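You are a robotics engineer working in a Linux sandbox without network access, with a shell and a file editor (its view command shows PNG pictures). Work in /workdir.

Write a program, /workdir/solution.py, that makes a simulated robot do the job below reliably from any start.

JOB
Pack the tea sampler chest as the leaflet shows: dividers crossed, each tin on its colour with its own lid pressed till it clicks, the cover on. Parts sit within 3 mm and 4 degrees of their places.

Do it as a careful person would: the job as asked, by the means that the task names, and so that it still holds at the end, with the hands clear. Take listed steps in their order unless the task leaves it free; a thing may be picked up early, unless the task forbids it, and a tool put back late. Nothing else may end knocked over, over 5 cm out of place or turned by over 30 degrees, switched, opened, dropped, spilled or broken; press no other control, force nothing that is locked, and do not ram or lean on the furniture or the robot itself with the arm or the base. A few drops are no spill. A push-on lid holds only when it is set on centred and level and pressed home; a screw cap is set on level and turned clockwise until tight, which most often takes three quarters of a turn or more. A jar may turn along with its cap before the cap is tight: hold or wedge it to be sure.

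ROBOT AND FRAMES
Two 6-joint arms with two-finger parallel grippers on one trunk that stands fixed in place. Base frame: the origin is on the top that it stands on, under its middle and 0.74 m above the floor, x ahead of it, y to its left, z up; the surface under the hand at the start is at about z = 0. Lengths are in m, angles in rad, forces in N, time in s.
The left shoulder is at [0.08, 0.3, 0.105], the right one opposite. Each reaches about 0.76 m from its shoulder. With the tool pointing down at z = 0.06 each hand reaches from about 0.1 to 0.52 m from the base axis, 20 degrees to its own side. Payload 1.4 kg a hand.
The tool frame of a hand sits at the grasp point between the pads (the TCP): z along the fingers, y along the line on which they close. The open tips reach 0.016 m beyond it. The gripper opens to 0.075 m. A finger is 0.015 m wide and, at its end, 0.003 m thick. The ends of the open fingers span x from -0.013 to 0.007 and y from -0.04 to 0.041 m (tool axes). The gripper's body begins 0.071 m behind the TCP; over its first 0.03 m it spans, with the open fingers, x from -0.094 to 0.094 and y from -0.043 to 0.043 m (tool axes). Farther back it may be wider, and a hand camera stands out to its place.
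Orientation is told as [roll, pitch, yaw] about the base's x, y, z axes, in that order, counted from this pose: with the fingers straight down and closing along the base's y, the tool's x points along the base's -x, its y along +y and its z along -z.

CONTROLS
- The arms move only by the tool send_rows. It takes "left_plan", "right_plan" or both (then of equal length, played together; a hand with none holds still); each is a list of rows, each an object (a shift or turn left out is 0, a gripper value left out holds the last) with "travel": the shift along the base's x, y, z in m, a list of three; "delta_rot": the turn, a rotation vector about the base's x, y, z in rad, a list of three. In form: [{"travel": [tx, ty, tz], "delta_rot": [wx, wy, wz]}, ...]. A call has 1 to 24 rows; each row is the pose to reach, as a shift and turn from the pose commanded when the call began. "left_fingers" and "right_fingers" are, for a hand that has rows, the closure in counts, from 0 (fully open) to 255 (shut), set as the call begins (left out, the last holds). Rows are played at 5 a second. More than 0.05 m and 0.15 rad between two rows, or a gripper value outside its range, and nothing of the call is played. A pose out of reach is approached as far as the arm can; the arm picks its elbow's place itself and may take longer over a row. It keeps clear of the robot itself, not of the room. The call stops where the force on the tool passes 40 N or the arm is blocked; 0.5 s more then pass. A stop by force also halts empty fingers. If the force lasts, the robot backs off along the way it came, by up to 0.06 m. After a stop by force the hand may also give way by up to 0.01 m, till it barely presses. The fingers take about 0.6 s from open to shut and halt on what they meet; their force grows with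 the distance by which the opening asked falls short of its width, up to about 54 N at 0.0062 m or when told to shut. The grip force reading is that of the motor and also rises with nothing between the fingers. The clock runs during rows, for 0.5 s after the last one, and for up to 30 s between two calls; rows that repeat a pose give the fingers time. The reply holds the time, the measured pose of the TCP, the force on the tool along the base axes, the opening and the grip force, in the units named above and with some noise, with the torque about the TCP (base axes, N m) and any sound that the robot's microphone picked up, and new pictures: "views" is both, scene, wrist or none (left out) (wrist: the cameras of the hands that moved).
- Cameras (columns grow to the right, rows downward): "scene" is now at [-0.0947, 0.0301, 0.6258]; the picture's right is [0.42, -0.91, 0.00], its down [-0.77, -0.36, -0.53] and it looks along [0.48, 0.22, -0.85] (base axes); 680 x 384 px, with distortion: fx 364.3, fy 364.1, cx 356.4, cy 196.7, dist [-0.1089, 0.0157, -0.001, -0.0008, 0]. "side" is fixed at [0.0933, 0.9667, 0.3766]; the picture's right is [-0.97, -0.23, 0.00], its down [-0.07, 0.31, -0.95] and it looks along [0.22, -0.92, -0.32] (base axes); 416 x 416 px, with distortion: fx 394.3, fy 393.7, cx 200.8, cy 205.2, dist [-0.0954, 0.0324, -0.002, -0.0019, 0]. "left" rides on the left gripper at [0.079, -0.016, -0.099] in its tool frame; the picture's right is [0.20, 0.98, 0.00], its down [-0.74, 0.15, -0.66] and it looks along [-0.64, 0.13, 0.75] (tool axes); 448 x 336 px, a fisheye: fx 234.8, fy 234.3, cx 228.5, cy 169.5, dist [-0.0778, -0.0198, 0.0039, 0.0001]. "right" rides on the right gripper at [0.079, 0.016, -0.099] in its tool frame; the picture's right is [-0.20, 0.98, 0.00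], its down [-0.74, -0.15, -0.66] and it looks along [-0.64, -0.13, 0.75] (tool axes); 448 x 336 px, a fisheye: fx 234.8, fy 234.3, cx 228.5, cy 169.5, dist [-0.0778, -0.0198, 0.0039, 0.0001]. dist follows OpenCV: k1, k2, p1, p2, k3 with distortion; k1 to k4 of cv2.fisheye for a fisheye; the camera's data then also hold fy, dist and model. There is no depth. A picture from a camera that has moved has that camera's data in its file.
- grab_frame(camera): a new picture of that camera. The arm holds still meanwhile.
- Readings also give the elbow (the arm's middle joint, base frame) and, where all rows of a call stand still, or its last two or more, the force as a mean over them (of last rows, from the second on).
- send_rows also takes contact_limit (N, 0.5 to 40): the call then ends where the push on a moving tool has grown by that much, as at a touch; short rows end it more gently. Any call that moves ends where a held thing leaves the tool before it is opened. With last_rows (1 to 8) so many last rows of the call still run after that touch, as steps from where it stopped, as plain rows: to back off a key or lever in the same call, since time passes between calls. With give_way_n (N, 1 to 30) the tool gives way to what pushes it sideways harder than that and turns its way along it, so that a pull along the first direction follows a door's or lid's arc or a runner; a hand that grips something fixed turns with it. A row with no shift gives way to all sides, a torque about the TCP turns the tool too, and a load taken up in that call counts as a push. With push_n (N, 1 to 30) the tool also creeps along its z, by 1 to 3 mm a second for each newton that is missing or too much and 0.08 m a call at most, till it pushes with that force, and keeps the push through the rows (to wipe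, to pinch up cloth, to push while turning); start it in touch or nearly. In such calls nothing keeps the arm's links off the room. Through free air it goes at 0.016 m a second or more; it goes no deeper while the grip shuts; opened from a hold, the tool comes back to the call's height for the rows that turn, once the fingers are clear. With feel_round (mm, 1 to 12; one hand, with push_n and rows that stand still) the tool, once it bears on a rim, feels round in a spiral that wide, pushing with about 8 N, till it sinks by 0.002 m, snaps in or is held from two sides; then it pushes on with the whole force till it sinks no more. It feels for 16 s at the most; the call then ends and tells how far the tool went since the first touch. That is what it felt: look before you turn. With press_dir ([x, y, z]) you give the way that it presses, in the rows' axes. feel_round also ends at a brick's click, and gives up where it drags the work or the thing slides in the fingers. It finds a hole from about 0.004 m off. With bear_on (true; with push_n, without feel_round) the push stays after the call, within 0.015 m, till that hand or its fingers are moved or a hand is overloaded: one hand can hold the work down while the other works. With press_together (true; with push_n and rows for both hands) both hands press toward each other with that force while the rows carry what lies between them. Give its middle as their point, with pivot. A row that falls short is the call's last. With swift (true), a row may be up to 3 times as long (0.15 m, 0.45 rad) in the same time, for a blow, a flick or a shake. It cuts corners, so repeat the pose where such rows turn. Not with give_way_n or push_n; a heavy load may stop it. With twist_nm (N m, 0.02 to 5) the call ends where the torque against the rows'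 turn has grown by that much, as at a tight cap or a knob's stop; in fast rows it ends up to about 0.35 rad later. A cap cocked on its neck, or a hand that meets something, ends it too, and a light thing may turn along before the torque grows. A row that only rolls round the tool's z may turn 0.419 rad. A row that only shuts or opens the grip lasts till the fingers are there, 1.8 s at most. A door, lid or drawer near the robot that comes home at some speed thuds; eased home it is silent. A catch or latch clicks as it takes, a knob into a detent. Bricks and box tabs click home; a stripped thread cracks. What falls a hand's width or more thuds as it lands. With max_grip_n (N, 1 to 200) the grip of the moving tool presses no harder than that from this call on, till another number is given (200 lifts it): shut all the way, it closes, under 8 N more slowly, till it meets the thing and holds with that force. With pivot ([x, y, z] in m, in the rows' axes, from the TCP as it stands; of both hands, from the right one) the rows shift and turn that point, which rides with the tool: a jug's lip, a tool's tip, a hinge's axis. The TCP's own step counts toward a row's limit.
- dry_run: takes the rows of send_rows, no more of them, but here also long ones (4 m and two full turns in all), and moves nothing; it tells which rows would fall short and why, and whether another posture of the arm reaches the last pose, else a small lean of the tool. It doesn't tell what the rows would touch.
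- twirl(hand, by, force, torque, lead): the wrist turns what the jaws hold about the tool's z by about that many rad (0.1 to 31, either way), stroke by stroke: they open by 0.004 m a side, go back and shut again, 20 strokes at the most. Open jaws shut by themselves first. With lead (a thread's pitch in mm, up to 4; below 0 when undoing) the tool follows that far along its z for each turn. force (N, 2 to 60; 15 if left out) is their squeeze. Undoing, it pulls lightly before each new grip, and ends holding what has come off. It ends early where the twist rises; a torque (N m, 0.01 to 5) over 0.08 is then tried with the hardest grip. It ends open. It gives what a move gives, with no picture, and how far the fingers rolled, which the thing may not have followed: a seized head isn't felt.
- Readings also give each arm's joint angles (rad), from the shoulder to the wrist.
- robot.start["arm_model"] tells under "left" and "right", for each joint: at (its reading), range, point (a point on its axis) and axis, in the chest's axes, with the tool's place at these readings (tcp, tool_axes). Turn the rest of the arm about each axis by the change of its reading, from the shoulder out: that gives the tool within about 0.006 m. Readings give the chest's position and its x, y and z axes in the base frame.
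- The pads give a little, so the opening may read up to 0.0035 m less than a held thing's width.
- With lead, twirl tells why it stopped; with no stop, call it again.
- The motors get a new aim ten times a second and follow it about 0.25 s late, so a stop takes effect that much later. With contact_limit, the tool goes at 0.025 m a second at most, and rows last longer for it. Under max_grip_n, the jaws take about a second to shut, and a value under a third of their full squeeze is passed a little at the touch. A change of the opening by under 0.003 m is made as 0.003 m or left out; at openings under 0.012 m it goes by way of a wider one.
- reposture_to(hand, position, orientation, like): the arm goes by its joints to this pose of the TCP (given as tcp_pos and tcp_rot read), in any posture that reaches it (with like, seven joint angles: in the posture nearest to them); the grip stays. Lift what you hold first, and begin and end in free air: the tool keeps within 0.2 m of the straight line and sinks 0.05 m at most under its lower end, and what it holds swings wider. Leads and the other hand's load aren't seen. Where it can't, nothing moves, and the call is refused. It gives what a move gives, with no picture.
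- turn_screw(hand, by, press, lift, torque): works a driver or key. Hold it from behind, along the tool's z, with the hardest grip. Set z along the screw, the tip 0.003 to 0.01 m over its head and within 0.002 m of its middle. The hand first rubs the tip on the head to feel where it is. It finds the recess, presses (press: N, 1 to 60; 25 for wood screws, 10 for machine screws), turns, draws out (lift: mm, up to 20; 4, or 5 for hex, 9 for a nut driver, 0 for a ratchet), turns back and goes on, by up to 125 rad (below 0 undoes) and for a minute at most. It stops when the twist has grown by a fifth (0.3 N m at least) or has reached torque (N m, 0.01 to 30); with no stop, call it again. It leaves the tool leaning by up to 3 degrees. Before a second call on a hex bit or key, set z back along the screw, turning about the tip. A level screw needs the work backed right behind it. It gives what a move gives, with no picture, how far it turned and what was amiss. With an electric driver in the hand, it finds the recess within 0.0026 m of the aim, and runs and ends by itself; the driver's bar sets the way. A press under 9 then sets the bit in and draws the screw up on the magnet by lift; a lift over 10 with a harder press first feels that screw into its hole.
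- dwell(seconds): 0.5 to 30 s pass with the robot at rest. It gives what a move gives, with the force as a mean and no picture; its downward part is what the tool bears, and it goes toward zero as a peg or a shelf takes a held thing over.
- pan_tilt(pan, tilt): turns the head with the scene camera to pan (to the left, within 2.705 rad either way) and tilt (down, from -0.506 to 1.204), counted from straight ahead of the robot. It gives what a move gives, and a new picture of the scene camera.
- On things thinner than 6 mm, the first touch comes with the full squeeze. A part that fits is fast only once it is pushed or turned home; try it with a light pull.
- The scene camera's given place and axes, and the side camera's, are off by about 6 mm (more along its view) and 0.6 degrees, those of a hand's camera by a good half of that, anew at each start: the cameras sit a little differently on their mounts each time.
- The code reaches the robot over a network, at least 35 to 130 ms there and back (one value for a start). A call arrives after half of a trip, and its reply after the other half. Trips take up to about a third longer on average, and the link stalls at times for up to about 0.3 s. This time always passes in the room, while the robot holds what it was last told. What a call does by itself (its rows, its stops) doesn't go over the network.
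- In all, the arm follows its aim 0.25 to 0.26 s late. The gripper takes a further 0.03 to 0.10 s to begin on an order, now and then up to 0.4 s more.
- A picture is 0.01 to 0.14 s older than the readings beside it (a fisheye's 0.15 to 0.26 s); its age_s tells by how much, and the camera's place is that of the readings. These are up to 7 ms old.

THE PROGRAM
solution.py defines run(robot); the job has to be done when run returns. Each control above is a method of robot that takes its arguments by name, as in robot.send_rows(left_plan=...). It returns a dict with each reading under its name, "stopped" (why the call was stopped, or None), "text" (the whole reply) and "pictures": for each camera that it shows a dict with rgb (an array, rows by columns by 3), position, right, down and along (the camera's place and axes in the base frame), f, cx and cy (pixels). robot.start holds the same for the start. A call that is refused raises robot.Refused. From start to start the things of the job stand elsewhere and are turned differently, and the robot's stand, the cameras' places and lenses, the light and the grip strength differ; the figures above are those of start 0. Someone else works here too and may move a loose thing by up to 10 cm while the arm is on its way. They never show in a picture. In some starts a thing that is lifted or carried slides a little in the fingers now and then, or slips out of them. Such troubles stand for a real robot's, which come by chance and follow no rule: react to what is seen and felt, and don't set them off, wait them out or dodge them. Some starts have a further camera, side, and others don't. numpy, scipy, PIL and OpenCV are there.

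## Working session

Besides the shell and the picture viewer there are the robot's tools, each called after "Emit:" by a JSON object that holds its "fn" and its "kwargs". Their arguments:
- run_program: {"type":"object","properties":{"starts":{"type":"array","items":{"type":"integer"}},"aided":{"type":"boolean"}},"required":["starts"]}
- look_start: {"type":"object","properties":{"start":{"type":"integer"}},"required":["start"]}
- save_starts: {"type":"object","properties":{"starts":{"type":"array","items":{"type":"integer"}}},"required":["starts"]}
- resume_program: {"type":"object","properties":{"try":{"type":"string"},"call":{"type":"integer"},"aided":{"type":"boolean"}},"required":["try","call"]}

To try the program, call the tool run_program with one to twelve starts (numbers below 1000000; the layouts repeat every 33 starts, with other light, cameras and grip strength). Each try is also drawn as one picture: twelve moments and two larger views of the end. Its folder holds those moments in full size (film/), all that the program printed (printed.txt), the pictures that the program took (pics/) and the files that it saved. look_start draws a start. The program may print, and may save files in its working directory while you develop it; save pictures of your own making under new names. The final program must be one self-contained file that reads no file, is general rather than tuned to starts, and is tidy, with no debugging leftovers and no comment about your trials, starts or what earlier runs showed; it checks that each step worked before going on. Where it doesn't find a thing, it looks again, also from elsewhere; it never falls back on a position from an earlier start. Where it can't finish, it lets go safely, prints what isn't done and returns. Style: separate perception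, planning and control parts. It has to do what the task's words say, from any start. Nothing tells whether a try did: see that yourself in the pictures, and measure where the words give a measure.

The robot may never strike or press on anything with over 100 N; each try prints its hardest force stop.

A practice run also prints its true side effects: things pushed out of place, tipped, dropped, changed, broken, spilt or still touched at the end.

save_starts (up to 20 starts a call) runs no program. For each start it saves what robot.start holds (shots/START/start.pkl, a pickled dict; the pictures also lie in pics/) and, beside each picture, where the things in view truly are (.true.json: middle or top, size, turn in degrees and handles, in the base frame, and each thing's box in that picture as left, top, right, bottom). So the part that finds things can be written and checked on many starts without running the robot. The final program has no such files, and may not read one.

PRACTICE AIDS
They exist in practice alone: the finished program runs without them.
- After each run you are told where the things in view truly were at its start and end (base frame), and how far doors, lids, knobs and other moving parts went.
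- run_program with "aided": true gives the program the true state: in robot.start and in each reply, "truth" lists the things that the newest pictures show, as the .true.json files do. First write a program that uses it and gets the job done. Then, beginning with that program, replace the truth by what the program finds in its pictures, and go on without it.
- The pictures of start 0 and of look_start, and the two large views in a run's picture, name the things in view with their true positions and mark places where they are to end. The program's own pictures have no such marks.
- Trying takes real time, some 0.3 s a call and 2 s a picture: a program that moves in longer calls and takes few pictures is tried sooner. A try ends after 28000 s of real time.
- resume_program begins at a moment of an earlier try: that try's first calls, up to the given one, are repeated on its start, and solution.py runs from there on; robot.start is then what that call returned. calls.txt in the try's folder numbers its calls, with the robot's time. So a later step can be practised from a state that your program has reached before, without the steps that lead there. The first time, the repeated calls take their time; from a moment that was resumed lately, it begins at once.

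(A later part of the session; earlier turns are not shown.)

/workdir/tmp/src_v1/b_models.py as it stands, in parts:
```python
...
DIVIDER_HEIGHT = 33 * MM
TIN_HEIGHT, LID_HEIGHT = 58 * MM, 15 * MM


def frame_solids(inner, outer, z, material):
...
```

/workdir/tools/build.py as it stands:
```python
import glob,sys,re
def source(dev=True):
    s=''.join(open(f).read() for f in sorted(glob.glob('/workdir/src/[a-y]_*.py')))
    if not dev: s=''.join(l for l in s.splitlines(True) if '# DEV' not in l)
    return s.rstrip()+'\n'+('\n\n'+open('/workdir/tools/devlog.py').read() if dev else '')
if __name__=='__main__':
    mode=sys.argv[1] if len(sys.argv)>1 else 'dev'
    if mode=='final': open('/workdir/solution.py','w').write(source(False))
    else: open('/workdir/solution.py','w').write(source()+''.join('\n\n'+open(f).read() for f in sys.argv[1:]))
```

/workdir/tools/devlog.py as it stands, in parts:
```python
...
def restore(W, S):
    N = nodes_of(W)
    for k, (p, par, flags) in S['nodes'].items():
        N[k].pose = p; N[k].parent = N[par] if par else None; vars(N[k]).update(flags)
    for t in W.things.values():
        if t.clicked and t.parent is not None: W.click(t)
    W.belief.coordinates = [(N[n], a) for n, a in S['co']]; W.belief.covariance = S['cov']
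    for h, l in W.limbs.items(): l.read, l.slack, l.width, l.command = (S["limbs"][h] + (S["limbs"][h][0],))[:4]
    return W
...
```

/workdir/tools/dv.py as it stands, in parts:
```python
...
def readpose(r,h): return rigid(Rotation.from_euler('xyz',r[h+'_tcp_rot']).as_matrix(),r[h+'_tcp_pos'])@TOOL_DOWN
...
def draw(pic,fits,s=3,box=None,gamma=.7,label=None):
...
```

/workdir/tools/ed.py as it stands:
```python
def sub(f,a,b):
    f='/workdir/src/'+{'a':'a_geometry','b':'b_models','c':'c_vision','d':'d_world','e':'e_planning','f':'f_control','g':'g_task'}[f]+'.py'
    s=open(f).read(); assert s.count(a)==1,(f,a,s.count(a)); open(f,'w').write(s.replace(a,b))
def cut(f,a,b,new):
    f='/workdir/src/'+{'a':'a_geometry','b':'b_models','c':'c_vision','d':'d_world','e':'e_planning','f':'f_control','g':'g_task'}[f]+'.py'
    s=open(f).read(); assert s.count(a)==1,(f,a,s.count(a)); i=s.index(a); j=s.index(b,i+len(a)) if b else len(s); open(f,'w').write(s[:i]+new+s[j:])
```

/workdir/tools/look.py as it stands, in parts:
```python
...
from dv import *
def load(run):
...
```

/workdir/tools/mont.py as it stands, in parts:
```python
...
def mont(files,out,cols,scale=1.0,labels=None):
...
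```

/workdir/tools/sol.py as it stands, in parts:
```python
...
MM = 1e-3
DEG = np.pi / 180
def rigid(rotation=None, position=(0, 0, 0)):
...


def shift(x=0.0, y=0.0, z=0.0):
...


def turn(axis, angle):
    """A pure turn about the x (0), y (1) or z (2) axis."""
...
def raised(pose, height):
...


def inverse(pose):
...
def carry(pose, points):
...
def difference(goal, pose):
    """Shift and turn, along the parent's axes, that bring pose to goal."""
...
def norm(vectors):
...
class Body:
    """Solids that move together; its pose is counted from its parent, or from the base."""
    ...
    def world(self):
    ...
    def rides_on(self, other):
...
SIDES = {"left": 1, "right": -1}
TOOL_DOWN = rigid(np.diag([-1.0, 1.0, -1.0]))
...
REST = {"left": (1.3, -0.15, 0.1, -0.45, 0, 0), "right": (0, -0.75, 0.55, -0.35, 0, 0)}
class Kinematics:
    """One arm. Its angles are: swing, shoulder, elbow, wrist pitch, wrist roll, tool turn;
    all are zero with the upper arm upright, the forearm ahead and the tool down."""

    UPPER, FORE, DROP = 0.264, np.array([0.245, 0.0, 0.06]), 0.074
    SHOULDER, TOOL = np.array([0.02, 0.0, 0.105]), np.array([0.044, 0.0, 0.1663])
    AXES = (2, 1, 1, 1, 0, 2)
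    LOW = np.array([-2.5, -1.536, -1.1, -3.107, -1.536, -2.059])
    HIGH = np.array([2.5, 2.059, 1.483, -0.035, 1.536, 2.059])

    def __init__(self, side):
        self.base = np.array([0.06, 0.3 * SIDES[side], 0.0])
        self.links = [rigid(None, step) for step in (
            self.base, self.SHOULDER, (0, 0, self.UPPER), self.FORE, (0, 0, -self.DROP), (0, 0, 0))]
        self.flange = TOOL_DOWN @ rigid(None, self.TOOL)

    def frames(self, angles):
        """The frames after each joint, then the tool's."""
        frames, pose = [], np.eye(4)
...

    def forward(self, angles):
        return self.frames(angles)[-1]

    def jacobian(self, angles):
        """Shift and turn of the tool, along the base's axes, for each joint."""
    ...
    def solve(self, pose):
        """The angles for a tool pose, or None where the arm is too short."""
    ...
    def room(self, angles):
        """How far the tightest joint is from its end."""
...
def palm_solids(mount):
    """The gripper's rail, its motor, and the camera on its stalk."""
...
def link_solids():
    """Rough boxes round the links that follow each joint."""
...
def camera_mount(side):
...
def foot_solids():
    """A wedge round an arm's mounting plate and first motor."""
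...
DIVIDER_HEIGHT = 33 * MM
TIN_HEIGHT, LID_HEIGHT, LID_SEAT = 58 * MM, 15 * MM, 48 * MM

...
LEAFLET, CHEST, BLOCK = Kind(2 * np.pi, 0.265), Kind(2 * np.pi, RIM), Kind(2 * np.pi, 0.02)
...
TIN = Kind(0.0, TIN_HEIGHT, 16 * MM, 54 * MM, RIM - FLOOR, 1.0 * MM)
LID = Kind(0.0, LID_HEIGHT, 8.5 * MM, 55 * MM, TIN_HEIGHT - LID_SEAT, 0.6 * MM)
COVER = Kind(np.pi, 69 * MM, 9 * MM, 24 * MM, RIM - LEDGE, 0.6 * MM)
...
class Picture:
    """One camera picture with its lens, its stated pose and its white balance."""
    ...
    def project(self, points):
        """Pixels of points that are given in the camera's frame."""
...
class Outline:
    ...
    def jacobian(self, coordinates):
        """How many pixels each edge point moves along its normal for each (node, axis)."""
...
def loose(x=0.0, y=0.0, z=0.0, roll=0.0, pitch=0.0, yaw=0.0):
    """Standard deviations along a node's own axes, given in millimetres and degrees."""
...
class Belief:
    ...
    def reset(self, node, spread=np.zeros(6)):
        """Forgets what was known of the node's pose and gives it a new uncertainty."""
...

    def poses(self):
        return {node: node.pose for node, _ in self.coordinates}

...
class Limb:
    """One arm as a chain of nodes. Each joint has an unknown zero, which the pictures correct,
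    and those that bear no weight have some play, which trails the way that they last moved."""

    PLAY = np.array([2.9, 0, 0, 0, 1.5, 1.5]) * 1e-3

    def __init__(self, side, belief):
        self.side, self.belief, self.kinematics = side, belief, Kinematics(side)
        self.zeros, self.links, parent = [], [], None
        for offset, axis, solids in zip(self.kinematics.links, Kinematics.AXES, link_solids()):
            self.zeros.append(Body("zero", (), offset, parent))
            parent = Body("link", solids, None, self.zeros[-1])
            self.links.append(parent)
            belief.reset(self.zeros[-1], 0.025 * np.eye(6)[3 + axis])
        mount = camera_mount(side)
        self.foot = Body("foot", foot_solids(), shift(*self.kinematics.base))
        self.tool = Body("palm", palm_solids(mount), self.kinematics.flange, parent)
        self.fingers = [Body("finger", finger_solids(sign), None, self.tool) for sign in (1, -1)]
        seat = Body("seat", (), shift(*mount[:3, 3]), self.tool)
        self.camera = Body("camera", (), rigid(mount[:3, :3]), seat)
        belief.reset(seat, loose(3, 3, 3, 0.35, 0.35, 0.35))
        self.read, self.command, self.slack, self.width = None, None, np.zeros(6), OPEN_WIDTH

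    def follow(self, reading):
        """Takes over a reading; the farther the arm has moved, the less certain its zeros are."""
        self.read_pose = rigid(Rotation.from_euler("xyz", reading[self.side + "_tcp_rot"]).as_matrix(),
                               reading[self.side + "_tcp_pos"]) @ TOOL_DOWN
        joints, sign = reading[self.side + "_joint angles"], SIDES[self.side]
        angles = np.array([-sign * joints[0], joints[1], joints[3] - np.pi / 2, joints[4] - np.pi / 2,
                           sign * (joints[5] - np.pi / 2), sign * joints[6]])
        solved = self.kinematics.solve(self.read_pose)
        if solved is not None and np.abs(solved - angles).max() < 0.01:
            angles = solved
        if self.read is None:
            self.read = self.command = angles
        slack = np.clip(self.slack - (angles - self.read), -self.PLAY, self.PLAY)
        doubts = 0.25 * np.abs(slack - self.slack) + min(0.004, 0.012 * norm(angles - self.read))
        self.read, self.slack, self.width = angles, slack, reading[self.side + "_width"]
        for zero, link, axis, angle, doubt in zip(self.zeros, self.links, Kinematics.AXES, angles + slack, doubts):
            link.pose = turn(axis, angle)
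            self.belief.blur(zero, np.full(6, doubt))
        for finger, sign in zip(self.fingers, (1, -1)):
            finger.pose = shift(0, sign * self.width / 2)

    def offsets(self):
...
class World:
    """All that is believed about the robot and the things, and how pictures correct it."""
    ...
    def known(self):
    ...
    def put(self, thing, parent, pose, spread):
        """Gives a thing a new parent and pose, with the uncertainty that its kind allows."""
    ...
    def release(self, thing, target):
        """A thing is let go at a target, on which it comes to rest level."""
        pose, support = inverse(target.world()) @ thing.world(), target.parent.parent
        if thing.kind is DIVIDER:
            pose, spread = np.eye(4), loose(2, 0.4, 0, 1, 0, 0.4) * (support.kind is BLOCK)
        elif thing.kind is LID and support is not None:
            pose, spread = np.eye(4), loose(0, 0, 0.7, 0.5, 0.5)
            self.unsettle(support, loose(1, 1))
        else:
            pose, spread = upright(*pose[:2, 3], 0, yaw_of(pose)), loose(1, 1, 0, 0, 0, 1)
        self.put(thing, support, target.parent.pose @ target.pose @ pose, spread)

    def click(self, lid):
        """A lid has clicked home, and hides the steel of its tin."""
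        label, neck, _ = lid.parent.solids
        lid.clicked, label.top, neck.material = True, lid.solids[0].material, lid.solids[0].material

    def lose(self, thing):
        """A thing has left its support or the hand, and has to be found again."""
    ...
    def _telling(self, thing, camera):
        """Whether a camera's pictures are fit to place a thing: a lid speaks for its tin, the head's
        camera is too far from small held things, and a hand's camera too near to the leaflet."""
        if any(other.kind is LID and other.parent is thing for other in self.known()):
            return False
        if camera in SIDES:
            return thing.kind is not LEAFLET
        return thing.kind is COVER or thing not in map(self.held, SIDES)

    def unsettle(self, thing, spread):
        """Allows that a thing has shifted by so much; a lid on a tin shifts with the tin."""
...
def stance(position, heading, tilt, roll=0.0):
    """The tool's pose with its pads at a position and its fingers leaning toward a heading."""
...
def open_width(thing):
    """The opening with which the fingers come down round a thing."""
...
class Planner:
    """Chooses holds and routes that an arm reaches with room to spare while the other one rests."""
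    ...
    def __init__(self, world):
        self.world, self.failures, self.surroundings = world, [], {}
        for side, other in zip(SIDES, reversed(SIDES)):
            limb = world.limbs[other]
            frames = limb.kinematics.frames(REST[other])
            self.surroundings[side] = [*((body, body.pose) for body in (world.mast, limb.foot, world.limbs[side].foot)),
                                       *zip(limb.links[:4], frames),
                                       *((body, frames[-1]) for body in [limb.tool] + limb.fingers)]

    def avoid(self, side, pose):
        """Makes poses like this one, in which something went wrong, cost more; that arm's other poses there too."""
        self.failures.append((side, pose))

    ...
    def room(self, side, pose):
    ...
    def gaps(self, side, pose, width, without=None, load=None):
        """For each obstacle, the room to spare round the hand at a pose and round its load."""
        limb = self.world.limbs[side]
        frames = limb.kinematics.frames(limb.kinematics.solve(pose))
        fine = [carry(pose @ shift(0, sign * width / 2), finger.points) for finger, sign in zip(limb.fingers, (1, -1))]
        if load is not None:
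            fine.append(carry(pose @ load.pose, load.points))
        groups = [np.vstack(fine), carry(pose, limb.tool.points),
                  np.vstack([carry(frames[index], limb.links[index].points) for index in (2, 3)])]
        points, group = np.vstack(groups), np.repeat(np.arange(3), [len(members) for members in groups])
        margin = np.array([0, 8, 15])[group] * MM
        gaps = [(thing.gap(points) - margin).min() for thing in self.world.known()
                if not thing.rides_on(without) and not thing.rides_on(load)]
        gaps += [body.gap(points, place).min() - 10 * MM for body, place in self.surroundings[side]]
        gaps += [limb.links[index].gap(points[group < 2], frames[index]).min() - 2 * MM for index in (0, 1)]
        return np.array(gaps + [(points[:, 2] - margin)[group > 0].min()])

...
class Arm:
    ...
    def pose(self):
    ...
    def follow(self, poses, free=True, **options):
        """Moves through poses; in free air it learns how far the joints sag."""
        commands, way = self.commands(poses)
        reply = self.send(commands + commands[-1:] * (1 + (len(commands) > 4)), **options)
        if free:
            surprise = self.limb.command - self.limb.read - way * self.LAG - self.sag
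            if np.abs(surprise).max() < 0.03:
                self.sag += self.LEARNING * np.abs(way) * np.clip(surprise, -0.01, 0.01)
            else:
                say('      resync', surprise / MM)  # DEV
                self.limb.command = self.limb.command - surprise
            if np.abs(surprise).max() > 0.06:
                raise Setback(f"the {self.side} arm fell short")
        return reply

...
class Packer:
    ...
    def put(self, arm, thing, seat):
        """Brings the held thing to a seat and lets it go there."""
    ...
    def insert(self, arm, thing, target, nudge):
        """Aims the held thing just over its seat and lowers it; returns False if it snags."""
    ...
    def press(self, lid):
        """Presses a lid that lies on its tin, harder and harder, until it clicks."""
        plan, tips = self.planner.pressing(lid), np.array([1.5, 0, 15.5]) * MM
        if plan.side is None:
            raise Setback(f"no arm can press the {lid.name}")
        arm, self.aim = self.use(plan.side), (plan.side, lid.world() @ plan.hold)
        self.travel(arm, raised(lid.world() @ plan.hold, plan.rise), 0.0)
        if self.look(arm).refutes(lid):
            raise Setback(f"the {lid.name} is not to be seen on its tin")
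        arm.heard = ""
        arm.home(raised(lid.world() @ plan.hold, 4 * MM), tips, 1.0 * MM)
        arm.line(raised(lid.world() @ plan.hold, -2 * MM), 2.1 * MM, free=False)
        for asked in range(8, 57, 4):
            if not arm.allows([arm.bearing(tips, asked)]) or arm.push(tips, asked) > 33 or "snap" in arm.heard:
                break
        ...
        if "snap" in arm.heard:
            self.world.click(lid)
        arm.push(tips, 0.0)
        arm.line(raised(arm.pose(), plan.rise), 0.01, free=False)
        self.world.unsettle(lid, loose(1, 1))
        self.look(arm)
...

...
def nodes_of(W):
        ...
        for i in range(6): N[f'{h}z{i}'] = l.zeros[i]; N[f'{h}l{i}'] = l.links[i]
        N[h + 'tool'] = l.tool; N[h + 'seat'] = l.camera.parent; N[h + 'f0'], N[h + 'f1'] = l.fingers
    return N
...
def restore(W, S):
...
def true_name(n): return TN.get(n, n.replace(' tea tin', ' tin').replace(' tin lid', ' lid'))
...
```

```bash
cd /workdir && grep -v ' home \| look \|truth\|lower' runs/023_start41/notes.txt | tail -22 | cut -c1-200; cat > tmp/p5.py <<'E'
import sys; sys.path[:0]=['/workdir/tools']
from look import *
L=load(sys.argv[1]); W=restore(World(L['start']),L['looks'][int(sys.argv[2])-1][4]); P=Planner(W); t=W.things[sys.argv[3]]
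print(t.world()[:3,3], W.limbs['left'].offsets(), W.limbs['right'].offsets())
names=[x.name for x in W.known() if not x.rides_on(t)]+['mast','ofoot','foot','o0','o1','o2','o3','otool','of','of','link0','link1','table']
for side in SIDES:
  for tilt in range(-30,56,5):
    hold=stance((0,0,t.kind.height-t.kind.grip_depth),0,tilt*DEG); out=[]
    for ang in np.arange(0,6.28,t.kind.period or 15*DEG):
        low=t.world()@turn(2,ang)@hold
        for rise in (.085,.055):
          r=min(P.room(side,low),P.room(side,raised(low,rise)))
          if r>0:
            g=np.minimum(P.gaps(side,low,open_width(t),t),P.gaps(side,raised(low,rise),open_width(t),t));out.append((round(min(g.min()/MM,r*100),1),round(ang/DEG),rise,round(r,2),round(g.min()/MM,1),names[g.argmin()]))
    if out and max(out)[0]>-10: print(side,tilt,max(out))
E
python3 tmp/p5.py 023_start41 $(grep -o '^\[[0-9]*/[0-9]*' runs/023_start41/notes.txt | tail -1 | cut -d/ -f2) "green tin"
```

```text
[61/22] red tin left 10 3.1 seat
[70/26]   grip miss [-0.5  0.5 -2.1  0.1 -0.2  0.2]
[82/31]   aim [ 0.4  0.2 37.3] [ 0.3 -0.1 37.3 -0.2  0.1  0.3]
[87/32]   set [ 0.3 -0.1 -0.1] [ 0.6  0.1 -0.2 -0.2 -0.1  0.3]
[87/32]   down [ 0.6  0.1 -0.2 -0.2 -0.1  0.3]
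[91/33]   left [-0.  -0.1  0.   0.   0.   0.3] False
[91/33] yellow tin left 10 2.0 seat
[100/37]   grip miss [-0.3 -0.2 -2.2  0.1 -0.1  0.3]
[111/42]   aim [ 0.2 -0.4 38.7] [ 0.5 -0.5 38.2  0.1  0.1 -0.2]
[115/43]   set [-0.2 -0.2 -0.7] [-0.3 -0.  -0.5  0.  -0.1 -0.2]
[115/43]   down [-0.3 -0.  -0.5  0.  -0.1 -0.2]
[119/44]   left [-0.4  0.3  0.   0.   0.  -0.2] False
[119/44] SETBACK The green tin no arm can move it
[119/44] SETBACK The green tin no arm can move it
[119/44] SETBACK The green tin no arm can move it
[119/44] SETBACK The green tin no arm can move it
[119/44] SETBACK The green tin no arm can move it
[119/44] SETBACK The green tin no arm can move it
[119/44] SETBACK The green tin no arm can move it
[119/44] SETBACK The green tin no arm can move it
[119/44] SETBACK The green tin no arm can move it
[119/44] SETBACK The green tin no arm can move it
[0.14 0.32 0.  ] [ 0.01  0.01 -0.    0.07 -0.01 -0.05] [0. 0. 0. 0. 0. 0.]
left -30 (np.float64(-3.2), 45, 0.055, np.float64(0.06), np.float64(-3.2), 'foot')
left -25 (np.float64(-3.2), 45, 0.055, np.float64(0.08), np.float64(-3.2), 'foot')
left -20 (np.float64(-3.3), 45, 0.055, np.float64(0.1), np.float64(-3.3), 'foot')
left -15 (np.float64(-3.3), 45, 0.055, np.float64(0.12), np.float64(-3.3), 'foot')
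left -10 (np.float64(-3.3), 45, 0.085, np.float64(0.02), np.float64(-3.3), 'foot')
left -5 (np.float64(-3.8), 45, 0.085, np.float64(0.04), np.float64(-3.8), 'foot')
left 0 (np.float64(-6.3), 45, 0.085, np.float64(0.06), np.float64(-6.3), 'link0')
left 5 (np.float64(-8.2), 30, 0.085, np.float64(0.09), np.float64(-8.2), 'link1')
left 10 (np.float64(-8.1), 30, 0.085, np.float64(0.11), np.float64(-8.1), 'link1')
```

```bash
cd /workdir && cat > tmp/e4.py <<'E'
import sys; sys.path[:0]=['/workdir/tools']
from look import *
def tr(r):
    t=r.get('truth',[]); t=t if isinstance(t,list) else t.get('things',[])
    return {true_name(x['name']):x for x in t}
L=load(sys.argv[1]); T=tr(L['start']); ci=0; names=sys.argv[3:]
for k,(name,shot,before,call,after) in enumerate(L['looks'],1):
    while ci<call: T.update(tr(L['calls'][ci][2])); ci+=1
    if k in eval(sys.argv[2]):
        o=[]
        for n in names:
            p,par,fl=after['nodes'][n]; idx=[i for i,(m,ax) in enumerate(after['co']) if m==n]
            o.append('%s %s sd %s'%(n,(p[:2,3]-T[n]['centre'][:2])/MM,np.sqrt(np.diag(after['cov'])[idx][:2])/MM))
        print(k,name[:2],*o)
E
python3 tmp/e4.py 023_start41 "[1,2,3,4,5,6,8,10,15,20,25,30,35,40,44]" "green tin" chest "blue tin"
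```

```text
1 sc green tin [-154. -315.] sd [] chest [-317. -211.] sd [] blue tin [-340.  273.] sd []
2 sc green tin [-0.55 -6.2 ] sd [3.06 2.86] chest [-1.44 -5.52] sd [2.75 2.83] blue tin [-2.85 -2.54] sd [3.8  2.96]
3 sc green tin [-0.28 -6.43] sd [3.   2.73] chest [-1.31 -5.58] sd [2.67 2.75] blue tin [-2.84 -2.21] sd [3.6  2.81]
4 le green tin [-2.78 -4.74] sd [2.56 2.37] chest [-3.43 -3.45] sd [2.36 2.39] blue tin [-3.58 -0.23] sd [3.53 2.53]
5 le green tin [-3.7  -4.71] sd [2.5  2.27] chest [-3.93 -3.21] sd [2.31 2.36] blue tin [-3.89 -0.06] sd [3.53 2.5 ]
6 le green tin [-4.18 -4.73] sd [2.48 2.26] chest [-4.22 -3.16] sd [2.32 2.37] blue tin [-4.05 -0.03] sd [3.54 2.51]
8 sc green tin [-3.88 -4.6 ] sd [2.47 2.25] chest [-4.06 -3.08] sd [2.27 2.31] blue tin [-3.94  0.21] sd [3.5  2.42]
10 le green tin [-11.74  -4.13] sd [1.54 1.53] chest [-14.65  -3.11] sd [1.74 1.35] blue tin [-8.82  1.57] sd [3.23 1.98]
15 le green tin [-11.18  -1.29] sd [1.27 1.13] chest [-13.76  -0.78] sd [1.61 1.28] blue tin [-11.24   3.06] sd [3.16 1.82]
20 le green tin [-14.29  -0.36] sd [1.08 1.  ] chest [-14.33   0.54] sd [1.46 1.01] blue tin [-13.12   3.87] sd [3.11 1.73]
25 le green tin [-14.6   -0.28] sd [1.14 1.09] chest [-15.46   0.9 ] sd [1.43 0.98] blue tin [-12.46   2.47] sd [3.11 1.62]
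30 le green tin [-14.26   0.25] sd [1.03 0.95] chest [-15.57   1.17] sd [1.38 0.85] blue tin [-12.88   2.65] sd [3.1  1.62]
35 le green tin [-14.19   0.29] sd [0.96 0.87] chest [-15.71   1.27] sd [1.38 0.84] blue tin [-12.84   2.57] sd [3.08 1.59]
40 le green tin [-14.35   0.81] sd [0.96 0.88] chest [-15.55   1.77] sd [1.38 0.84] blue tin [-13.11   2.45] sd [3.1 1.6]
44 le green tin [-14.37   0.9 ] sd [1.13 1.06] chest [-16.06   2.06] sd [1.41 0.89] blue tin [-13.07   2.36] sd [3.16 1.71]
```

```bash
cd /workdir && cat > tmp/e5.py <<'E'
import sys; sys.path[:0]=['/workdir/tools']
from look import *
def tr(r):
    t=r.get('truth',[]); t=t if isinstance(t,list) else t.get('things',[])
    return {true_name(x['name']):x for x in t}
np.set_printoptions(precision=0)
for d in sorted(glob.glob('/workdir/runs/%s*'%sys.argv[1])):
    L=pickle.load(open(d+'/log.pkl','rb')); T=tr(L['start'])
    for c in L['calls']: T.update(tr(c[2]))
    W=restore(World(L['start']),L['looks'][-1][4])
    print(d[-2:],np.array(T['chest']['centre'][:2])/MM,'err',(W.things['chest'].pose[:2,3]-T['chest']['centre'][:2])/MM,*[W.limbs[h].offsets()/MM for h in SIDES],'cam',*[(W.limbs[h].camera.parent.pose[:3,3]-camera_mount(h)[:3,3])/MM for h in SIDES], W.head_camera.pose[:3,3]/MM)
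E
python3 tmp/e5.py 023;python3 tmp/e5.py 022
```

```text
33 [388. 226.] err [ 4. -3.] [  4.  -1.  -4. -11. -30. -13.] [0. 0. 0. 0. 0. 0.] cam [ 4. -1. -2.] [0. 0. 0.] [ 3. -8.  3.]
41 [318. 211.] err [-16.   2.] [ 13.   9.  -1.  73. -13. -46.] [0. 0. 0. 0. 0. 0.] cam [-2.  1.  2.] [0. 0. 0.] [ -1.   5. -22.]
42 [221.  33.] err [14. -4.] [ -1.   2.  -3. -62. -18. -26.] [ -8.   5.  -7. -38. -18.   6.] cam [-1. -2.  0.] [-2. -2.  3.] [ 4. -7.  8.]
43 [292. 250.] err [-5. -3.] [  6.  -6.   9.  11. -34.  -5.] [-10.   8.  14.  50. -18. -19.] cam [ 2. -1. -1.] [1. 5. 0.] [ 3. -1.  4.]
44 [349. 141.] err [-0. -0.] [-6. -0.  1. 12.  6. 50.] [ 31. -20.  13. -16. -15. -56.] cam [ 3.  2. -2.] [ 3.  0. -8.] [ 5. -1.  1.]
47 [380. 172.] err [ 3. -1.] [-15.   5. -12.  -4.  24.   4.] [  0.  -3.  16. -20.  -6.  39.] cam [-5. -4. -0.] [-3.  0.  4.] [ 4. -4.  6.]
50 [336. 124.] err [16. -5.] [-12.   7. -16. -60.  -7.  -9.] [ -3.   7.  -6. -28. -50.  -8.] cam [ 1. -3.  1.] [-3.  1.  3.] [  4. -12.  10.]
51 [299. 112.] err [4. 5.] [ -8.  -7.   7. -19.  52.   8.] [-12.   6.  16.  -9.  42. -43.] cam [ 0. -2.  1.] [ 2. -0. -4.] [-2. -2. 10.]
55 [201. 175.] err [11. -1.] [ -5.  -0.  -3. -46.   0. -11.] [ -7.   5.  -6. -36.   6.  12.] cam [ 2. -5. -5.] [-1. -4.  1.] [ 1. -9. 13.]
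61 [235. 139.] err [ 0. -1.] [  1.  -1.  -3.   6. -11.  29.] [-26.  -2.  15.  17.  20. -48.] cam [2. 2. 1.] [ 2.  0. -1.] [3. 4. 6.]
64 [371. 144.] err [ 5. -4.] [  5.  -1.  -4. -21. -28.  20.] [ -0.   7.  -6. -11. -15.  58.] cam [ 4. -1. -4.] [ 1. -1. -2.] [-1. -5.  5.]
65 [342. 164.] err [11. -4.] [  3.   6. -14. -29. -25.  25.] [  2.  -1.   6. -33. -36. -35.] cam [ 2. -3. -1.] [-1. -0.  4.] [ 6. -9.  5.]
16 [293. -11.] err [4. 5.] [  6.   4.   1.  -4.  24. -39.] [  2.  -3.   9. -39.  32.   6.] cam [ 1.  1. -4.] [-2.  1.  2.] [-2. -7. 10.]
17 [335. 126.] err [15. -4.] [-12.   3. -16. -60.  -6.  -6.] [ -3.   7.  -4. -31. -49.  -5.] cam [ 2.  1. -3.] [-1.  2.  4.] [  1. -14.  15.]
22 [201. 175.] err [12.  0.] [ -3.  -4.  -6. -44.   1. -13.] [ -8.   6.  -8. -32.  11.  19.] cam [ 4. -0. -5.] [-0.  4. -1.] [ 5. -9.  5.]
24 [361. 358.] err [-1. -0.] [  7.  -7.   8.  -4. -16.  18.] [0. 0. 0. 0. 0. 0.] cam [0. 1. 4.] [0. 0. 0.] [ 9. -8.  9.]
25 [303. -50.] err [-0.  2.] [ 18.  30. -18.  50.  28.  -9.] [ 29.  -5.   4. -19. -40.  11.] cam [-2.  1. -3.] [-1.  1.  2.] [7. 3. 4.]
26 [ 312. -134.] err [-2. -3.] [0. 0. 0. 0. 0. 0.] [-0. -4.  5.  8.  1. 77.] cam [0. 0. 0.] [ 1. -1.  1.] [6. 3. 4.]
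28 [234. 139.] err [ 0. -1.] [-6.  6.  5.  6. -5. 14.] [-23.  -8.  26.  13.  24. -50.] cam [ 2. -5.  1.] [1. 1. 3.] [ 1.  2. -3.]
29 [383.  40.] err [-11.  -1.] [-4. 15. -5. 58. 15.  8.] [ 27.  -1.   5.  30. -70.  32.] cam [-4.  0.  3.] [ 6.  5. -5.] [ 8.  3. -9.]
31 [370. 144.] err [ 6. -3.] [  8.  -1.  -5. -22. -30.  17.] [ -0.   8.  -6. -14. -14.  57.] cam [ 1. -1.  2.] [ 3.  5. -8.] [ -0. -10.  16.]
32 [342. 163.] err [11. -2.] [  7.   5. -12. -30. -24.  25.] [  4.   7.  -6. -30. -35. -35.] cam [ 1. -3.  0.] [-2. -2. -2.] [ 3. -8.  0.]
t4 [285. 113.] err [-4.  4.] [-16.   7.  -2.  26.  50. -79.] [ 29.  19. -19.  -0. -59.  22.] cam [-2. -3. -2.] [-0. -0.  3.] [-4.  0. -3.]
t8 [317. 211.] err [-12.   6.] [ 35.  10.   4.  55. -15. -61.] [0. 0. 0. 0. 0. 0.] cam [-2. -2.  1.] [0. 0. 0.] [ -2.  12. -10.]
```

```bash
cd /workdir && cat > tmp/e6.py <<'E'
import sys; sys.path[:0]=['/workdir/tools']
from look import *
def tr(r):
    t=r.get('truth',[]); t=t if isinstance(t,list) else t.get('things',[])
    return {true_name(x['name']):x for x in t}
np.set_printoptions(precision=0)
def data(d):
    L=pickle.load(open(d+'/log.pkl','rb')); T=tr(L['start']); ci=0; out={h:[] for h in SIDES}; W=World(L['start'])
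    for k,(name,shot,before,call,after) in enumerate(L['looks'],1):
        while ci<call: T.update(tr(L['calls'][ci][2])); ci+=1
        if name=='scene': continue
        restore(W,after); l=W.limbs[name]; tool=l.tool.world()
        near=[t for t in W.known() if t.kind in (TIN,LID,COVER,BLOCK,CHEST) and t.parent is None and t.name in T and norm(t.world()[:3,3]-tool[:3,3])<.11 and not t.lost]
        if not near: continue
        t=min(near,key=lambda t:norm(t.world()[:3,3]-tool[:3,3]))
        e=np.r_[np.array(T[t.name]['centre'][:2])-t.pose[:2,3],0]
        true=shift(*e)@tool; read=l.kinematics.forward(l.read+l.slack)
        out[name].append((l.read+l.slack,difference(true,read),t.name))
    return out
if __name__=='__main__':
  for d in sorted(glob.glob('/workdir/runs/%s*'%sys.argv[1])):
    for h,rows in data(d).items():
        if len(rows)<15: continue
        K=Kinematics(h); E=np.array([r[1] for r in rows]); J=np.array([K.jacobian(r[0]) for r in rows]); w=np.array([1,1,1,.15,.15,.05])
        A=(J*w[None,:,None]).reshape(-1,6); b=(E*w).ravel(); x=np.linalg.lstsq(A,b,rcond=None)[0]
        print(d[-2:],h[0],len(rows),'mean err',E.mean(0)/MM,'sd',E.std(0)/MM,'fit',x/MM,'res',(E-J@x).std(0)/MM,(E-J@x).mean(0)/MM)
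E
python3 tmp/e6.py 023
```

```text
33 l 52 mean err [ -1.  -0.   2. -21.  -8. -18.] sd [ 2.  1.  2.  7. 15.  4.] fit [  7.  -9.   6.  -4. -26. -14.] res [1. 1. 2. 3. 5. 2.] [-1.  1.  0. -1. -8. -5.]
41 l 16 mean err [  4.   5.  -4.  19.  55. -33.] sd [ 7. 11.  2. 49. 22.  6.] fit [ 34.  45. -38.  63. -36. -84.] res [3. 7. 2. 5. 7. 5.] [ 6. -1. -0. 12. -4. 22.]
42 l 19 mean err [ -5.  -9.   2. -52. -37. -35.] sd [ 3.  3.  2. 11. 18.  4.] fit [-23. -44.  36. -52. -22. -18.] res [1. 4. 3. 1. 4. 4.] [-2.  0.  0. -1. -7.  9.]
42 r 45 mean err [ -3.   6.   2.  16. -39.  -3.] sd [ 2.  3.  2. 14.  7.  2.] fit [ 21. -17.  16. -32. -18. -16.] res [1. 3. 2. 4. 4. 2.] [-2. -0.  0.  3. -9. -4.]
43 l 43 mean err [  1.   2.  -2. -20.  19.  -2.] sd [ 2.  4.  1. 20. 16.  5.] fit [ 21.   7.  -4.  12. -37. -13.] res [2. 3. 1. 8. 5. 3.] [ 2.  0. -0.  1. -4. -2.]
44 l 18 mean err [ 0.  2.  1.  2.  3. 42.] sd [ 2.  1.  2.  7. 11.  3.] fit [  4.   8. -11.  16.   5.  45.] res [1. 1. 2. 6. 6. 2.] [-0.  1. -0. -2. -7. -7.]
47 l 46 mean err [ -1.  -1.   0.  17. -22.  -7.] sd [8. 2. 2. 5. 8. 5.] fit [-17.   1.  -4.   0.  29.   2.] res [8. 2. 2. 5. 5. 3.] [-1.  0. -0. -2. -9.  0.]
50 l 34 mean err [ -5.  -9.   1. -36. -50. -24.] sd [ 4.  6.  3. 19. 17.  5.] fit [-26. -29.  31. -53.  -2.  10.] res [2. 5. 4. 5. 5. 5.] [ -3.   1.   0.  -6. -14.  -8.]
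50 r 15 mean err [ -2.   4.   1.  -8. -46. -27.] sd [2. 3. 2. 8. 6. 4.] fit [ 26.  -6.   5. -17. -47. -29.] res [2. 2. 3. 3. 3. 5.] [ -2.  -0.   0.   6. -13. -10.]
51 l 32 mean err [  1.  -1.  -1.  27. -41.   3.] sd [ 2.  2.  2. 12. 19. 11.] fit [-23.  -7.  10. -20.  51.  13.] res [1. 1. 2. 6. 5. 7.] [-0. -1.  0.  0. -6.  4.]
51 r 19 mean err [ -5.  -1.  -3.  39.  30. -43.] sd [ 2.  2.  3. 16. 20.  8.] fit [-13.  -1.   9.   6.  42. -43.] res [3. 0. 3. 5. 9. 2.] [ -1.  -2.  -0.   8. -10.  -0.]
55 l 40 mean err [ -3.  -5.   2. -20. -39. -15.] sd [ 3.  5.  1. 18. 11.  5.] fit [-16. -23.  13. -28.  -2.  -3.] res [2. 4. 2. 3. 3. 5.] [ -3.   0.   0.  -2. -12.   4.]
55 r 24 mean err [-6.  8.  2. 32. -8.  9.] sd [ 2.  1.  1.  4. 10.  4.] fit [ 14.   2.  -3. -28.   5.   0.] res [3. 1. 1. 3. 3. 4.] [-1. -0. -0.  4. -6. -7.]
61 l 41 mean err [ 1.  1.  1. -8.  7. 31.] sd [11.  3.  2.  9. 10.  7.] fit [ 14.   2.  -7.  11. -13.  26.] res [11.  3.  2.  4.  4.  5.] [ 1. -1. -0.  1. -6. -6.]
64 l 55 mean err [ -2.  -2.   1. -32.  -7.  14.] sd [ 2.  1.  2. 10. 16.  6.] fit [  5. -11.  11. -15. -25.  16.] res [1. 1. 2. 5. 4. 3.] [-1.  1.  0. -4. -8. -1.]
65 l 47 mean err [ -3.  -4.   2. -36. -18.   7.] sd [ 2.  2.  2. 10. 18.  8.] fit [ -3. -17.  12. -17. -19.  27.] res [1. 2. 3. 4. 6. 4.] [ -2.   1.   0.  -6. -12. -10.]
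```

```bash
cd /workdir && cat > tmp/e7.py <<'E'
from e6 import *
D={}
for d in sorted(glob.glob('/workdir/runs/023*')+glob.glob('/workdir/runs/022*')):
    D[d[-2:]]=data(d)
pickle.dump(D,open('/workdir/tmp/e7.pkl','wb'))
E
cd tmp && python3 e7.py; cat > e8.py <<'E'
from e6 import *
D=pickle.load(open('/workdir/tmp/e7.pkl','rb')); R=[]
for s,dd in D.items():
    for h,rows in dd.items():
        if len(rows)<15: continue
        K=Kinematics(h); E=np.array([r[1] for r in rows]); J=np.array([K.jacobian(r[0]) for r in rows]); w=np.array([1,1,1,.15,.15,.05])
        ok=norm(E[:,:3]-np.median(E[:,:3],0))<.02; E=E[ok];J=J[ok]
        res=[]
        for model in ('joint','base','tool'):
            X=J if model=='joint' else np.concatenate([J,np.array([np.r_[np.eye(3) if model=='base' else K.forward(r[0])[:3,:3],np.zeros((3,3))] for r,o in zip(rows,ok) if o])],2)
            A=(X*w[None,:,None]).reshape(-1,X.shape[2]); b=(E*w).ravel()
            pri=np.diag(.004/np.r_[[.025]*6 if model=='joint' else [.012]*3+[.04]*3,[.015]*3][:X.shape[2]])
            x=np.linalg.lstsq(np.r_[A,pri],np.r_[b,0*pri[0]],rcond=None)[0]; res.append(np.sqrt(((b-A@x)**2).mean())/MM)
            if model=='base': xb=x
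        q0=np.array([0,.44,-.27,-.17,0,0]); J0=K.jacobian(q0)
        print(s,h[0],len(rows),'rms %.2f %.2f %.2f'%tuple(res),'fit',xb/MM,'home err',(J0[:3]@xb[:6]+xb[6:])/MM); R.append(res)
print(np.mean(R,0)*100)
E
python3 e8.py
```

```text
16 r 43 rms 1.96 0.83 1.84 fit [ -7.  -1.   1. -33.  36.  10.  -7.  -3.   1.] home err [ 0. -0. -1.]
17 l 53 rms 3.06 1.15 2.48 fit [  0.   5.  -4. -66.  -7. -14. -16.  -0.   3.] home err [ 0. -1. -1.]
22 l 29 rms 2.41 0.76 2.42 fit [ -2.  -5.  -1. -42.  -1. -12. -10.  -0.   2.] home err [-0. -0.  2.]
24 l 55 rms 1.08 0.97 1.05 fit [ 1. -7.  5.  1. -4. 26.  1.  1. -0.] home err [ 0. -0.  1.]
25 r 50 rms 0.84 0.68 0.82 fit [ 12.  -6.   4. -14. -32.  23.  -2.   2.   0.] home err [ 0. -0.  1.]
26 r 54 rms 1.58 1.04 1.54 fit [ 0. -1.  2. 12.  2. 71.  3.  3.  0.] home err [-0.  0.  1.]
28 l 40 rms 1.43 1.25 1.17 fit [  2.  16.  -1.  -2. -11.  20.   0.   2.   4.] home err [ 1.  0. -1.]
29 r 48 rms 2.28 0.68 2.08 fit [ 15.  -1.   2.  36. -65.  39.   8.   6.   0.] home err [-1. -2.  2.]
31 l 61 rms 1.80 1.00 1.61 fit [  9.   3.   3. -27. -31.  12.  -5.   2.   3.] home err [ 1. -0.  0.]
32 l 103 rms 2.29 0.89 2.20 fit [  5.   6.   2. -41. -26.  17.  -9.   2.   4.] home err [ 1. -1. -0.]
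t4 l 27 rms 2.32 0.89 2.04 fit [-11.  -1.   4.  31.  46. -78.   7.  -7.  -0.] home err [-1.  1.  1.]
t4 r 25 rms 1.49 1.32 1.45 fit [ 17.   7.   2.   2. -49.  34.   2.   2.   2.] home err [ 1. -2. -1.]
33 l 52 rms 1.36 1.00 1.17 fit [  4.   1.   3. -15. -28. -15.  -3.   3.   3.] home err [0. 0. 1.]
41 l 16 rms 3.53 0.69 3.51 fit [  5.   1.   7.  66. -13. -34.  17.  -1.   1.] home err [-1.  0.  2.]
42 l 19 rms 2.27 0.68 2.34 fit [ -1.  -5.  -3. -55. -19. -25. -14.   2.   0.] home err [ 0. -0.  0.]
42 r 45 rms 1.97 0.75 1.56 fit [  4.  -0.  -1. -39. -14.  -1. -10.   0.   1.] home err [-0. -1. -0.]
43 l 43 rms 1.67 0.95 1.66 fit [  9.  -3.   7.  17. -33.   0.   6.   2.   0.] home err [ 0. -1.  1.]
44 l 18 rms 1.25 1.05 1.17 fit [-3.  8. -0.  2.  2. 41.  1.  3.  3.] home err [1. 0. 0.]
47 l 46 rms 1.25 1.08 1.19 fit [ -7.   7.  -1. -13.  26.  -3.  -3.  -1.   2.] home err [ 1.  1. -0.]
50 l 34 rms 3.27 1.14 2.88 fit [ -0.   5.  -4. -64.  -7. -20. -16.   0.   2.] home err [ 0. -0. -1.]
50 r 15 rms 1.93 0.98 1.27 fit [  8.   6.  -6. -27. -43. -17. -10.   1.   1.] home err [-2. -2. -1.]
51 l 32 rms 1.18 0.99 1.19 fit [-12.  -4.   2. -15.  49.   6.  -3.  -2.  -1.] home err [ 0.  1. -1.]
51 r 19 rms 2.15 1.30 1.58 fit [ -6.   8.  -3.  -2.  46. -41.  -2.  -7.  -0.] home err [-0.  0. -2.]
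55 l 40 rms 2.56 0.78 2.56 fit [ -1.  -2.  -3. -41.  -2. -14. -10.   0.   1.] home err [ 0. -0.  1.]
55 r 24 rms 1.58 0.58 1.27 fit [ -4.   5.  -4. -34.   5.  10.  -9.   0.   1.] home err [-0. -1. -2.]
61 l 41 rms 0.91 0.79 0.86 fit [  2.   6.  -2.  -1. -10.  29.  -0.   2.   2.] home err [ 0. -0.  1.]
64 l 55 rms 1.47 0.89 1.35 fit [  8.   4.   2. -26. -28.  10.  -5.   2.   3.] home err [ 1. -0. -0.]
65 l 47 rms 2.07 0.96 1.92 fit [  5.   7.  -1. -38. -24.  16.  -9.   3.   3.] home err [ 0. -0. -0.]
[189.  93. 172.]
```

```bash
cd /workdir && cat > tmp/e9.py <<'E'
from e6 import *
L=load('023_start41'); K=Kinematics('left')
for n,kw,r in L['calls'][::12]:
    if 'left_tcp_pos' not in r: continue
    j=r['left_joint angles']; a=np.array([-j[0],j[1],j[3]-np.pi/2,j[4]-np.pi/2,j[5]-np.pi/2,j[6]])
    print(difference(readpose(r,'left'),K.forward(a))/MM)
E
cd tmp; python3 e9.py; grep -n "kinematics\|Kinematics" ../src/*.py | wc -l;  grep -n "\.base\|Kinematics(" ../src/*.py ../tools/*.py | grep -v sol.py
```

```text
[ 0.  0.  0.  0. -1. -1.]
[ 0.  0.  0. -0. -1. -1.]
[ 0. -0.  0.  1.  0. -0.]
[-0. -0. -0.  0.  0. -1.]
[ 0.  0.  0. -1. -1.  1.]
[ 0.  0. -0.  1. -1.  0.]
[-0. -0. -0.  1.  2. -1.]
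[-0. -0. -1. -0.  2. -1.]
[ 0.  0.  0. -1. -0. -0.]
25
../src/b_models.py:23:        self.base = np.array([0.06, 0.3 * SIDES[side], 0.0])
../src/b_models.py:25:            self.base, self.SHOULDER, (0, 0, self.UPPER), self.FORE, (0, 0, -self.DROP), (0, 0, 0))]
../src/b_models.py:48:        wrist = pose[:3, 3] - pose[:3, :3] @ self.TOOL - self.base
../src/d_world.py:12:        self.side, self.belief, self.kinematics = side, belief, Kinematics(side)
../src/d_world.py:20:        self.foot = Body("foot", foot_solids(), shift(*self.kinematics.base))
../src/e_planning.py:208:            x, y, _ = top - self.world.limbs[side].kinematics.base
../src/e_planning.py:220:        load, base = self.world.held(side), limb.kinematics.base
```

```bash
cd /workdir && cp -r src tmp/src_ctx7_start && cd tools && cat > ../tmp/x1.py <<'E'
import sys; sys.path.insert(0,'/workdir/tools')
from ed import *
cut('b','''    def __init__(self, side):
        self.base =''','''    def forward(self''','''    FLANGE = TOOL_DOWN @ shift(*TOOL)
    LINKS = [shift(*step) for step in ((0, 0, 0), SHOULDER, (0, 0, UPPER), FORE, (0, 0, -DROP), (0, 0, 0))]

    def __init__(self, side):
        self.root = Body("foot", foot_solids(), shift(0.06, 0.3 * SIDES[side]))

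    @property
    def base(self):
        return self.root.pose[:3, 3]

    def frames(self, angles):
        """The frames after each joint, then the tool's."""
        frames, pose = [], self.root.pose
        for link, axis, angle in zip(self.LINKS, self.AXES, angles):
            pose = pose @ link @ turn(axis, angle)
            frames.append(pose)
        return frames + [pose @ self.FLANGE]

''')
sub('b','''    HIGH = np.array([2.5, 2.059, 1.483, -0.035, 1.536, 2.059])

''','''    HIGH = np.array([2.5, 2.059, 1.483, -0.035, 1.536, 2.059])
''')
cut('d','''    """One arm as a chain''','''        self.fingers =''','''    """One arm as a chain of nodes. Its foot's place and each joint's zero are unknown, and the pictures
    correct them; joints that bear no weight have some play, which trails the way that they last moved."""

    ZERO_SPREAD = np.array([10, 10, 10, 35, 35, 35]) * 1e-3
    PLAY = np.array([2.9, 0, 0, 0, 1.5, 1.5]) * 1e-3
    # In the middle of the arm's range, these errors leave the fingertips where they are read.
    MIDDLE = (0, 0.44, -0.27, -0.17, 0, 0)

    def __init__(self, side, belief):
        self.side, self.belief = side, belief
        self.kinematics, self.nominal = Kinematics(side), Kinematics(side)
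        self.foot, self.zeros, self.links = self.kinematics.root, [], []
        belief.reset(self.foot, loose(2, 2, 2))
        for offset, axis, solids, spread in zip(Kinematics.LINKS, Kinematics.AXES, link_solids(), self.ZERO_SPREAD):
            self.zeros.append(Body("zero", (), offset, self.links[-1] if self.links else self.foot))
            self.links.append(Body("link", solids, None, self.zeros[-1]))
            belief.reset(self.zeros[-1], spread * np.eye(6)[3 + axis])
        belief.tie([self.foot], self.zeros, -self.nominal.jacobian(self.MIDDLE)[:3])
        mount = camera_mount(side)
        self.tool = Body("palm", palm_solids(mount), Kinematics.FLANGE, self.links[-1])
''')
sub('d','''        self.read_pose = rigid(Rotation.from_euler("xyz", reading[self.side + "_tcp_rot"]).as_matrix(),
                               reading[self.side + "_tcp_pos"]) @ TOOL_DOWN
''','''        pose = rigid(Rotation.from_euler("xyz", reading[self.side + "_tcp_rot"]).as_matrix(),
                     reading[self.side + "_tcp_pos"]) @ TOOL_DOWN
''')
sub('d','self.kinematics.solve(self.read_pose)','self.nominal.solve(pose)')
sub('c','''    def poses(self):''','''    def tie(self, followers, leaders, slopes):
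        """Makes the errors of some nodes follow those of others."""
        rows, columns = ([owner in nodes for owner, _ in self.coordinates] for nodes in (followers, leaders))
        mixing = np.eye(len(self.coordinates))
        mixing[np.ix_(rows, columns)] = slopes
        self.covariance = mixing @ self.covariance @ mixing.T

    def poses(self):''')
cut('e','''        self.world, self.failures, self.surroundings = world, [], {}''','''    def avoid(''','''        self.world, self.failures = world, []

    def surroundings(self, side):
        """The rest of the robot, with the other arm at rest: bodies and their poses."""
        limb, = (limb for other, limb in self.world.limbs.items() if other != side)
        frames = limb.kinematics.frames(REST[limb.side])
        return [*((body, body.pose) for body in (self.world.mast, limb.foot, self.world.limbs[side].foot)),
                *zip(limb.links[:4], frames), *((body, frames[-1]) for body in [limb.tool] + limb.fingers)]

''')
sub('e','self.surroundings[side]]','self.surroundings(side)]')
# lids
sub('b','TIN_HEIGHT, LID_HEIGHT, LID_SEAT = 58 * MM, 15 * MM, 48 * MM','''TIN_HEIGHT, LID_HEIGHT = 58 * MM, 15 * MM
# A lid's rim over its tin's foot when it is pressed home, and how much higher it lies before.
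LID_SEAT, LID_PROUD = 47.6 * MM, 1.1 * MM''')
sub('d','''            pose, spread = np.eye(4), loose(0, 0, 0.7, 0.5, 0.5)
            self.unsettle(support, loose(1, 1))''','''            pose, spread = shift(z=LID_PROUD), loose(0, 0, 0.6, 0.5, 0.5)
            self.unsettle(support, loose(0.7, 0.7))''')
sub('d','''        lid.clicked, label.top, neck.material = True, lid.solids[0].material, lid.solids[0].material
''','''        lid.clicked, label.top, neck.material = True, lid.solids[0].material, lid.solids[0].material
        self.put(lid, lid.parent, shift(z=LID_SEAT), loose(0, 0, 0.4, 0.3, 0.3))
''')
cut('d','''        """Whether a camera's pictures are fit''','''        if camera in SIDES:
            return thing.kind is not LEAFLET''','''        """Whether a camera's pictures are fit to place a thing: a lid speaks for its standing tin, the head's
        camera is too far from small held things, and a hand's camera too near to the leaflet."""
        held = any(thing.rides_on(limb.tool) for limb in self.limbs.values())
        if not held and any(other.kind is LID and other.parent is thing for other in self.known()):
            return False
''')
sub('d','return thing.kind is COVER or thing not in map(self.held, SIDES)','return thing.kind is COVER or not held')
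sub('g','self.world.unsettle(lid, loose(1, 1))','self.world.unsettle(lid, loose(0.7, 0.7))')
sub('f','if np.abs(surprise).max() < 0.03:','if np.abs(surprise).max() < 0.04:')
sub('f','if np.abs(surprise).max() > 0.06:','if np.abs(surprise).max() > 0.07:')
E
python3 ../tmp/x1.py && sed -i "s/N\[h + 'tool'\] = l.tool;/N[h + 'foot'] = l.foot; N[h + 'tool'] = l.tool;/" devlog.py && cd .. && grep -n "flange\|kinematics.links\|read_pose" src/*.py tools/*.py tmp/*.py | grep -v "sol.py\|x1.py"; python3 tools/build.py && python3 tmp/p1.py 8 0
```

```text
tmp/h1.py:4:    L=load(run); W=World(L['start']); cmd={h:W.limbs[h].read_pose for h in SIDES}; out=[]
8 9s ddL10/2 pdL20/2 rtL10/4 ytL10/2 gtL5/8 btR30/4 rlL40/4 ylL20/1 glL10/1 blL20/1 ccL20/0
0 7s ddL10/2 pdL10/3 rtL10/2 ytL10/2 gtL40/7 btL20/4 rlL10/1 ylL20/2 glL10/1 blL20/2 ccL20/1
```

```bash
cd /workdir && python3 - <<'E'
s=open('tools/devlog.py').read()
s=s.replace("        if t.clicked and t.parent is not None: W.click(t)\n","        if t.clicked and t.parent is not None: p = t.pose; W.click(t); t.pose = p\n")
open('tools/devlog.py','w').write(s)
E
grep -n "\[14[0-9]/\|\[15[0-9]/" runs/023_start44/notes.txt | cut -c1-330 | head -30; cd tools; cat > ../tmp/v1.py <<'E'
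import sys; sys.path[:0]=['/workdir/tools']
from look import *
L=load('023_start44')
for k,(name,shot,b,call,a) in enumerate(L['looks'],1):
    if 48<k<62: print(k,name,call)
r=L['calls'][150][2]; t=r.get('truth'); t=t if isinstance(t,list) else t.get('things'); print([x for x in t if 'green tea' in x['name']])
E
python3 ../tmp/v1.py
```

```text
133:[140/49]       look right gt=104/124 che=67/70 yl=30/37 gl=89/95 rl=84/87
134:[140/49]       truth gt [ 0.1 -2.4  0.6] yaw 0 tilt 1/1
135:[142/49]       TEXT stopped in row 8 (right hand): the held thing left the tool; the commanded pose is now the measured one
136:[142/49] SETBACK The green tin stopped in row 8 (right hand): the held thing left the tool; the commanded pose is now the measured one
137:[145/50]       look scene lea=141/142 che=353/374 cov=581/681 blo=173/190 bt=92/108 rt=76/80 yt=65/75 bl=84/87 gl=81/91 yl=90/93 rl=88/96
138:[145/50]   survey ['green tin']
139:[148/51]       look scene lea=115/116 che=352/367 cov=589/696 blo=152/171 bt=95/110 rt=68/76 yt=65/76 bl=73/75 gl=85/92 yl=90/94
140:[148/51]   survey ['green tin']
141:[153/51]       resync [-68.3  31.3 -24.8  15.7  35.5  71.8]
142:[154/52]       look scene lea=56/59 che=320/363 cov=69/76 blo=175/196 bt=98/110 rt=63/72 yt=66/75 bl=85/88 gl=84/91 yl=90/93 rl=88/95
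143:[155/53]       look left che=246/261 cov=442/513 blo=98/123 rt=69/84 yt=76/83 bl=52/57
144:[155/53]   survey ['green tin']
145:[158/53]       resync [ 28.3  43.9 -37.9  15.5 -28.4 -23.8]
49 right 140
50 scene 145
51 scene 148
52 scene 154
53 left 155
54 scene 161
55 right 162
56 scene 166
57 right 167
58 scene 173
59 left 174
60 scene 175
61 scene 181
[{'name': 'green tea tin', 'centre': [0.25, -0.221, 0.027], 'size': [0.054, 0.054, 0.058], 'yaw': -165.0, 'tilt': 90, 'foot_top_z': [-0.003, 0.057]}]
```

```bash
cd /workdir/tools && cat > ../tmp/v2.py <<'E'
import sys; sys.path[:0]=['/workdir/tools']
from look import *
L=load('023_start44'); ims=[]
for k in (50,51,54,55,56,57):
    name,shot,b,call,a=L['looks'][k-1]; W=restore(World(L['start']),a); p=Picture(shot); cam=W.limbs[name].camera if name in SIDES else W.head_camera
    c=p.project(carry(inverse(cam.world()),[.25,-.221,.027])); H,Wd=p.rgb.shape[:2]; h=45
    x=int(np.clip(c[0]-h,0,Wd-2*h));y=int(np.clip(c[1]-h,0,H-2*h)); ims.append(draw(p,[],4,(x,y,x+2*h,y+2*h),gamma=.85))
mont(ims,'/workdir/tmp/m.png',3)
E
python3 ../tmp/v2.py
```

```text
(no output)
```

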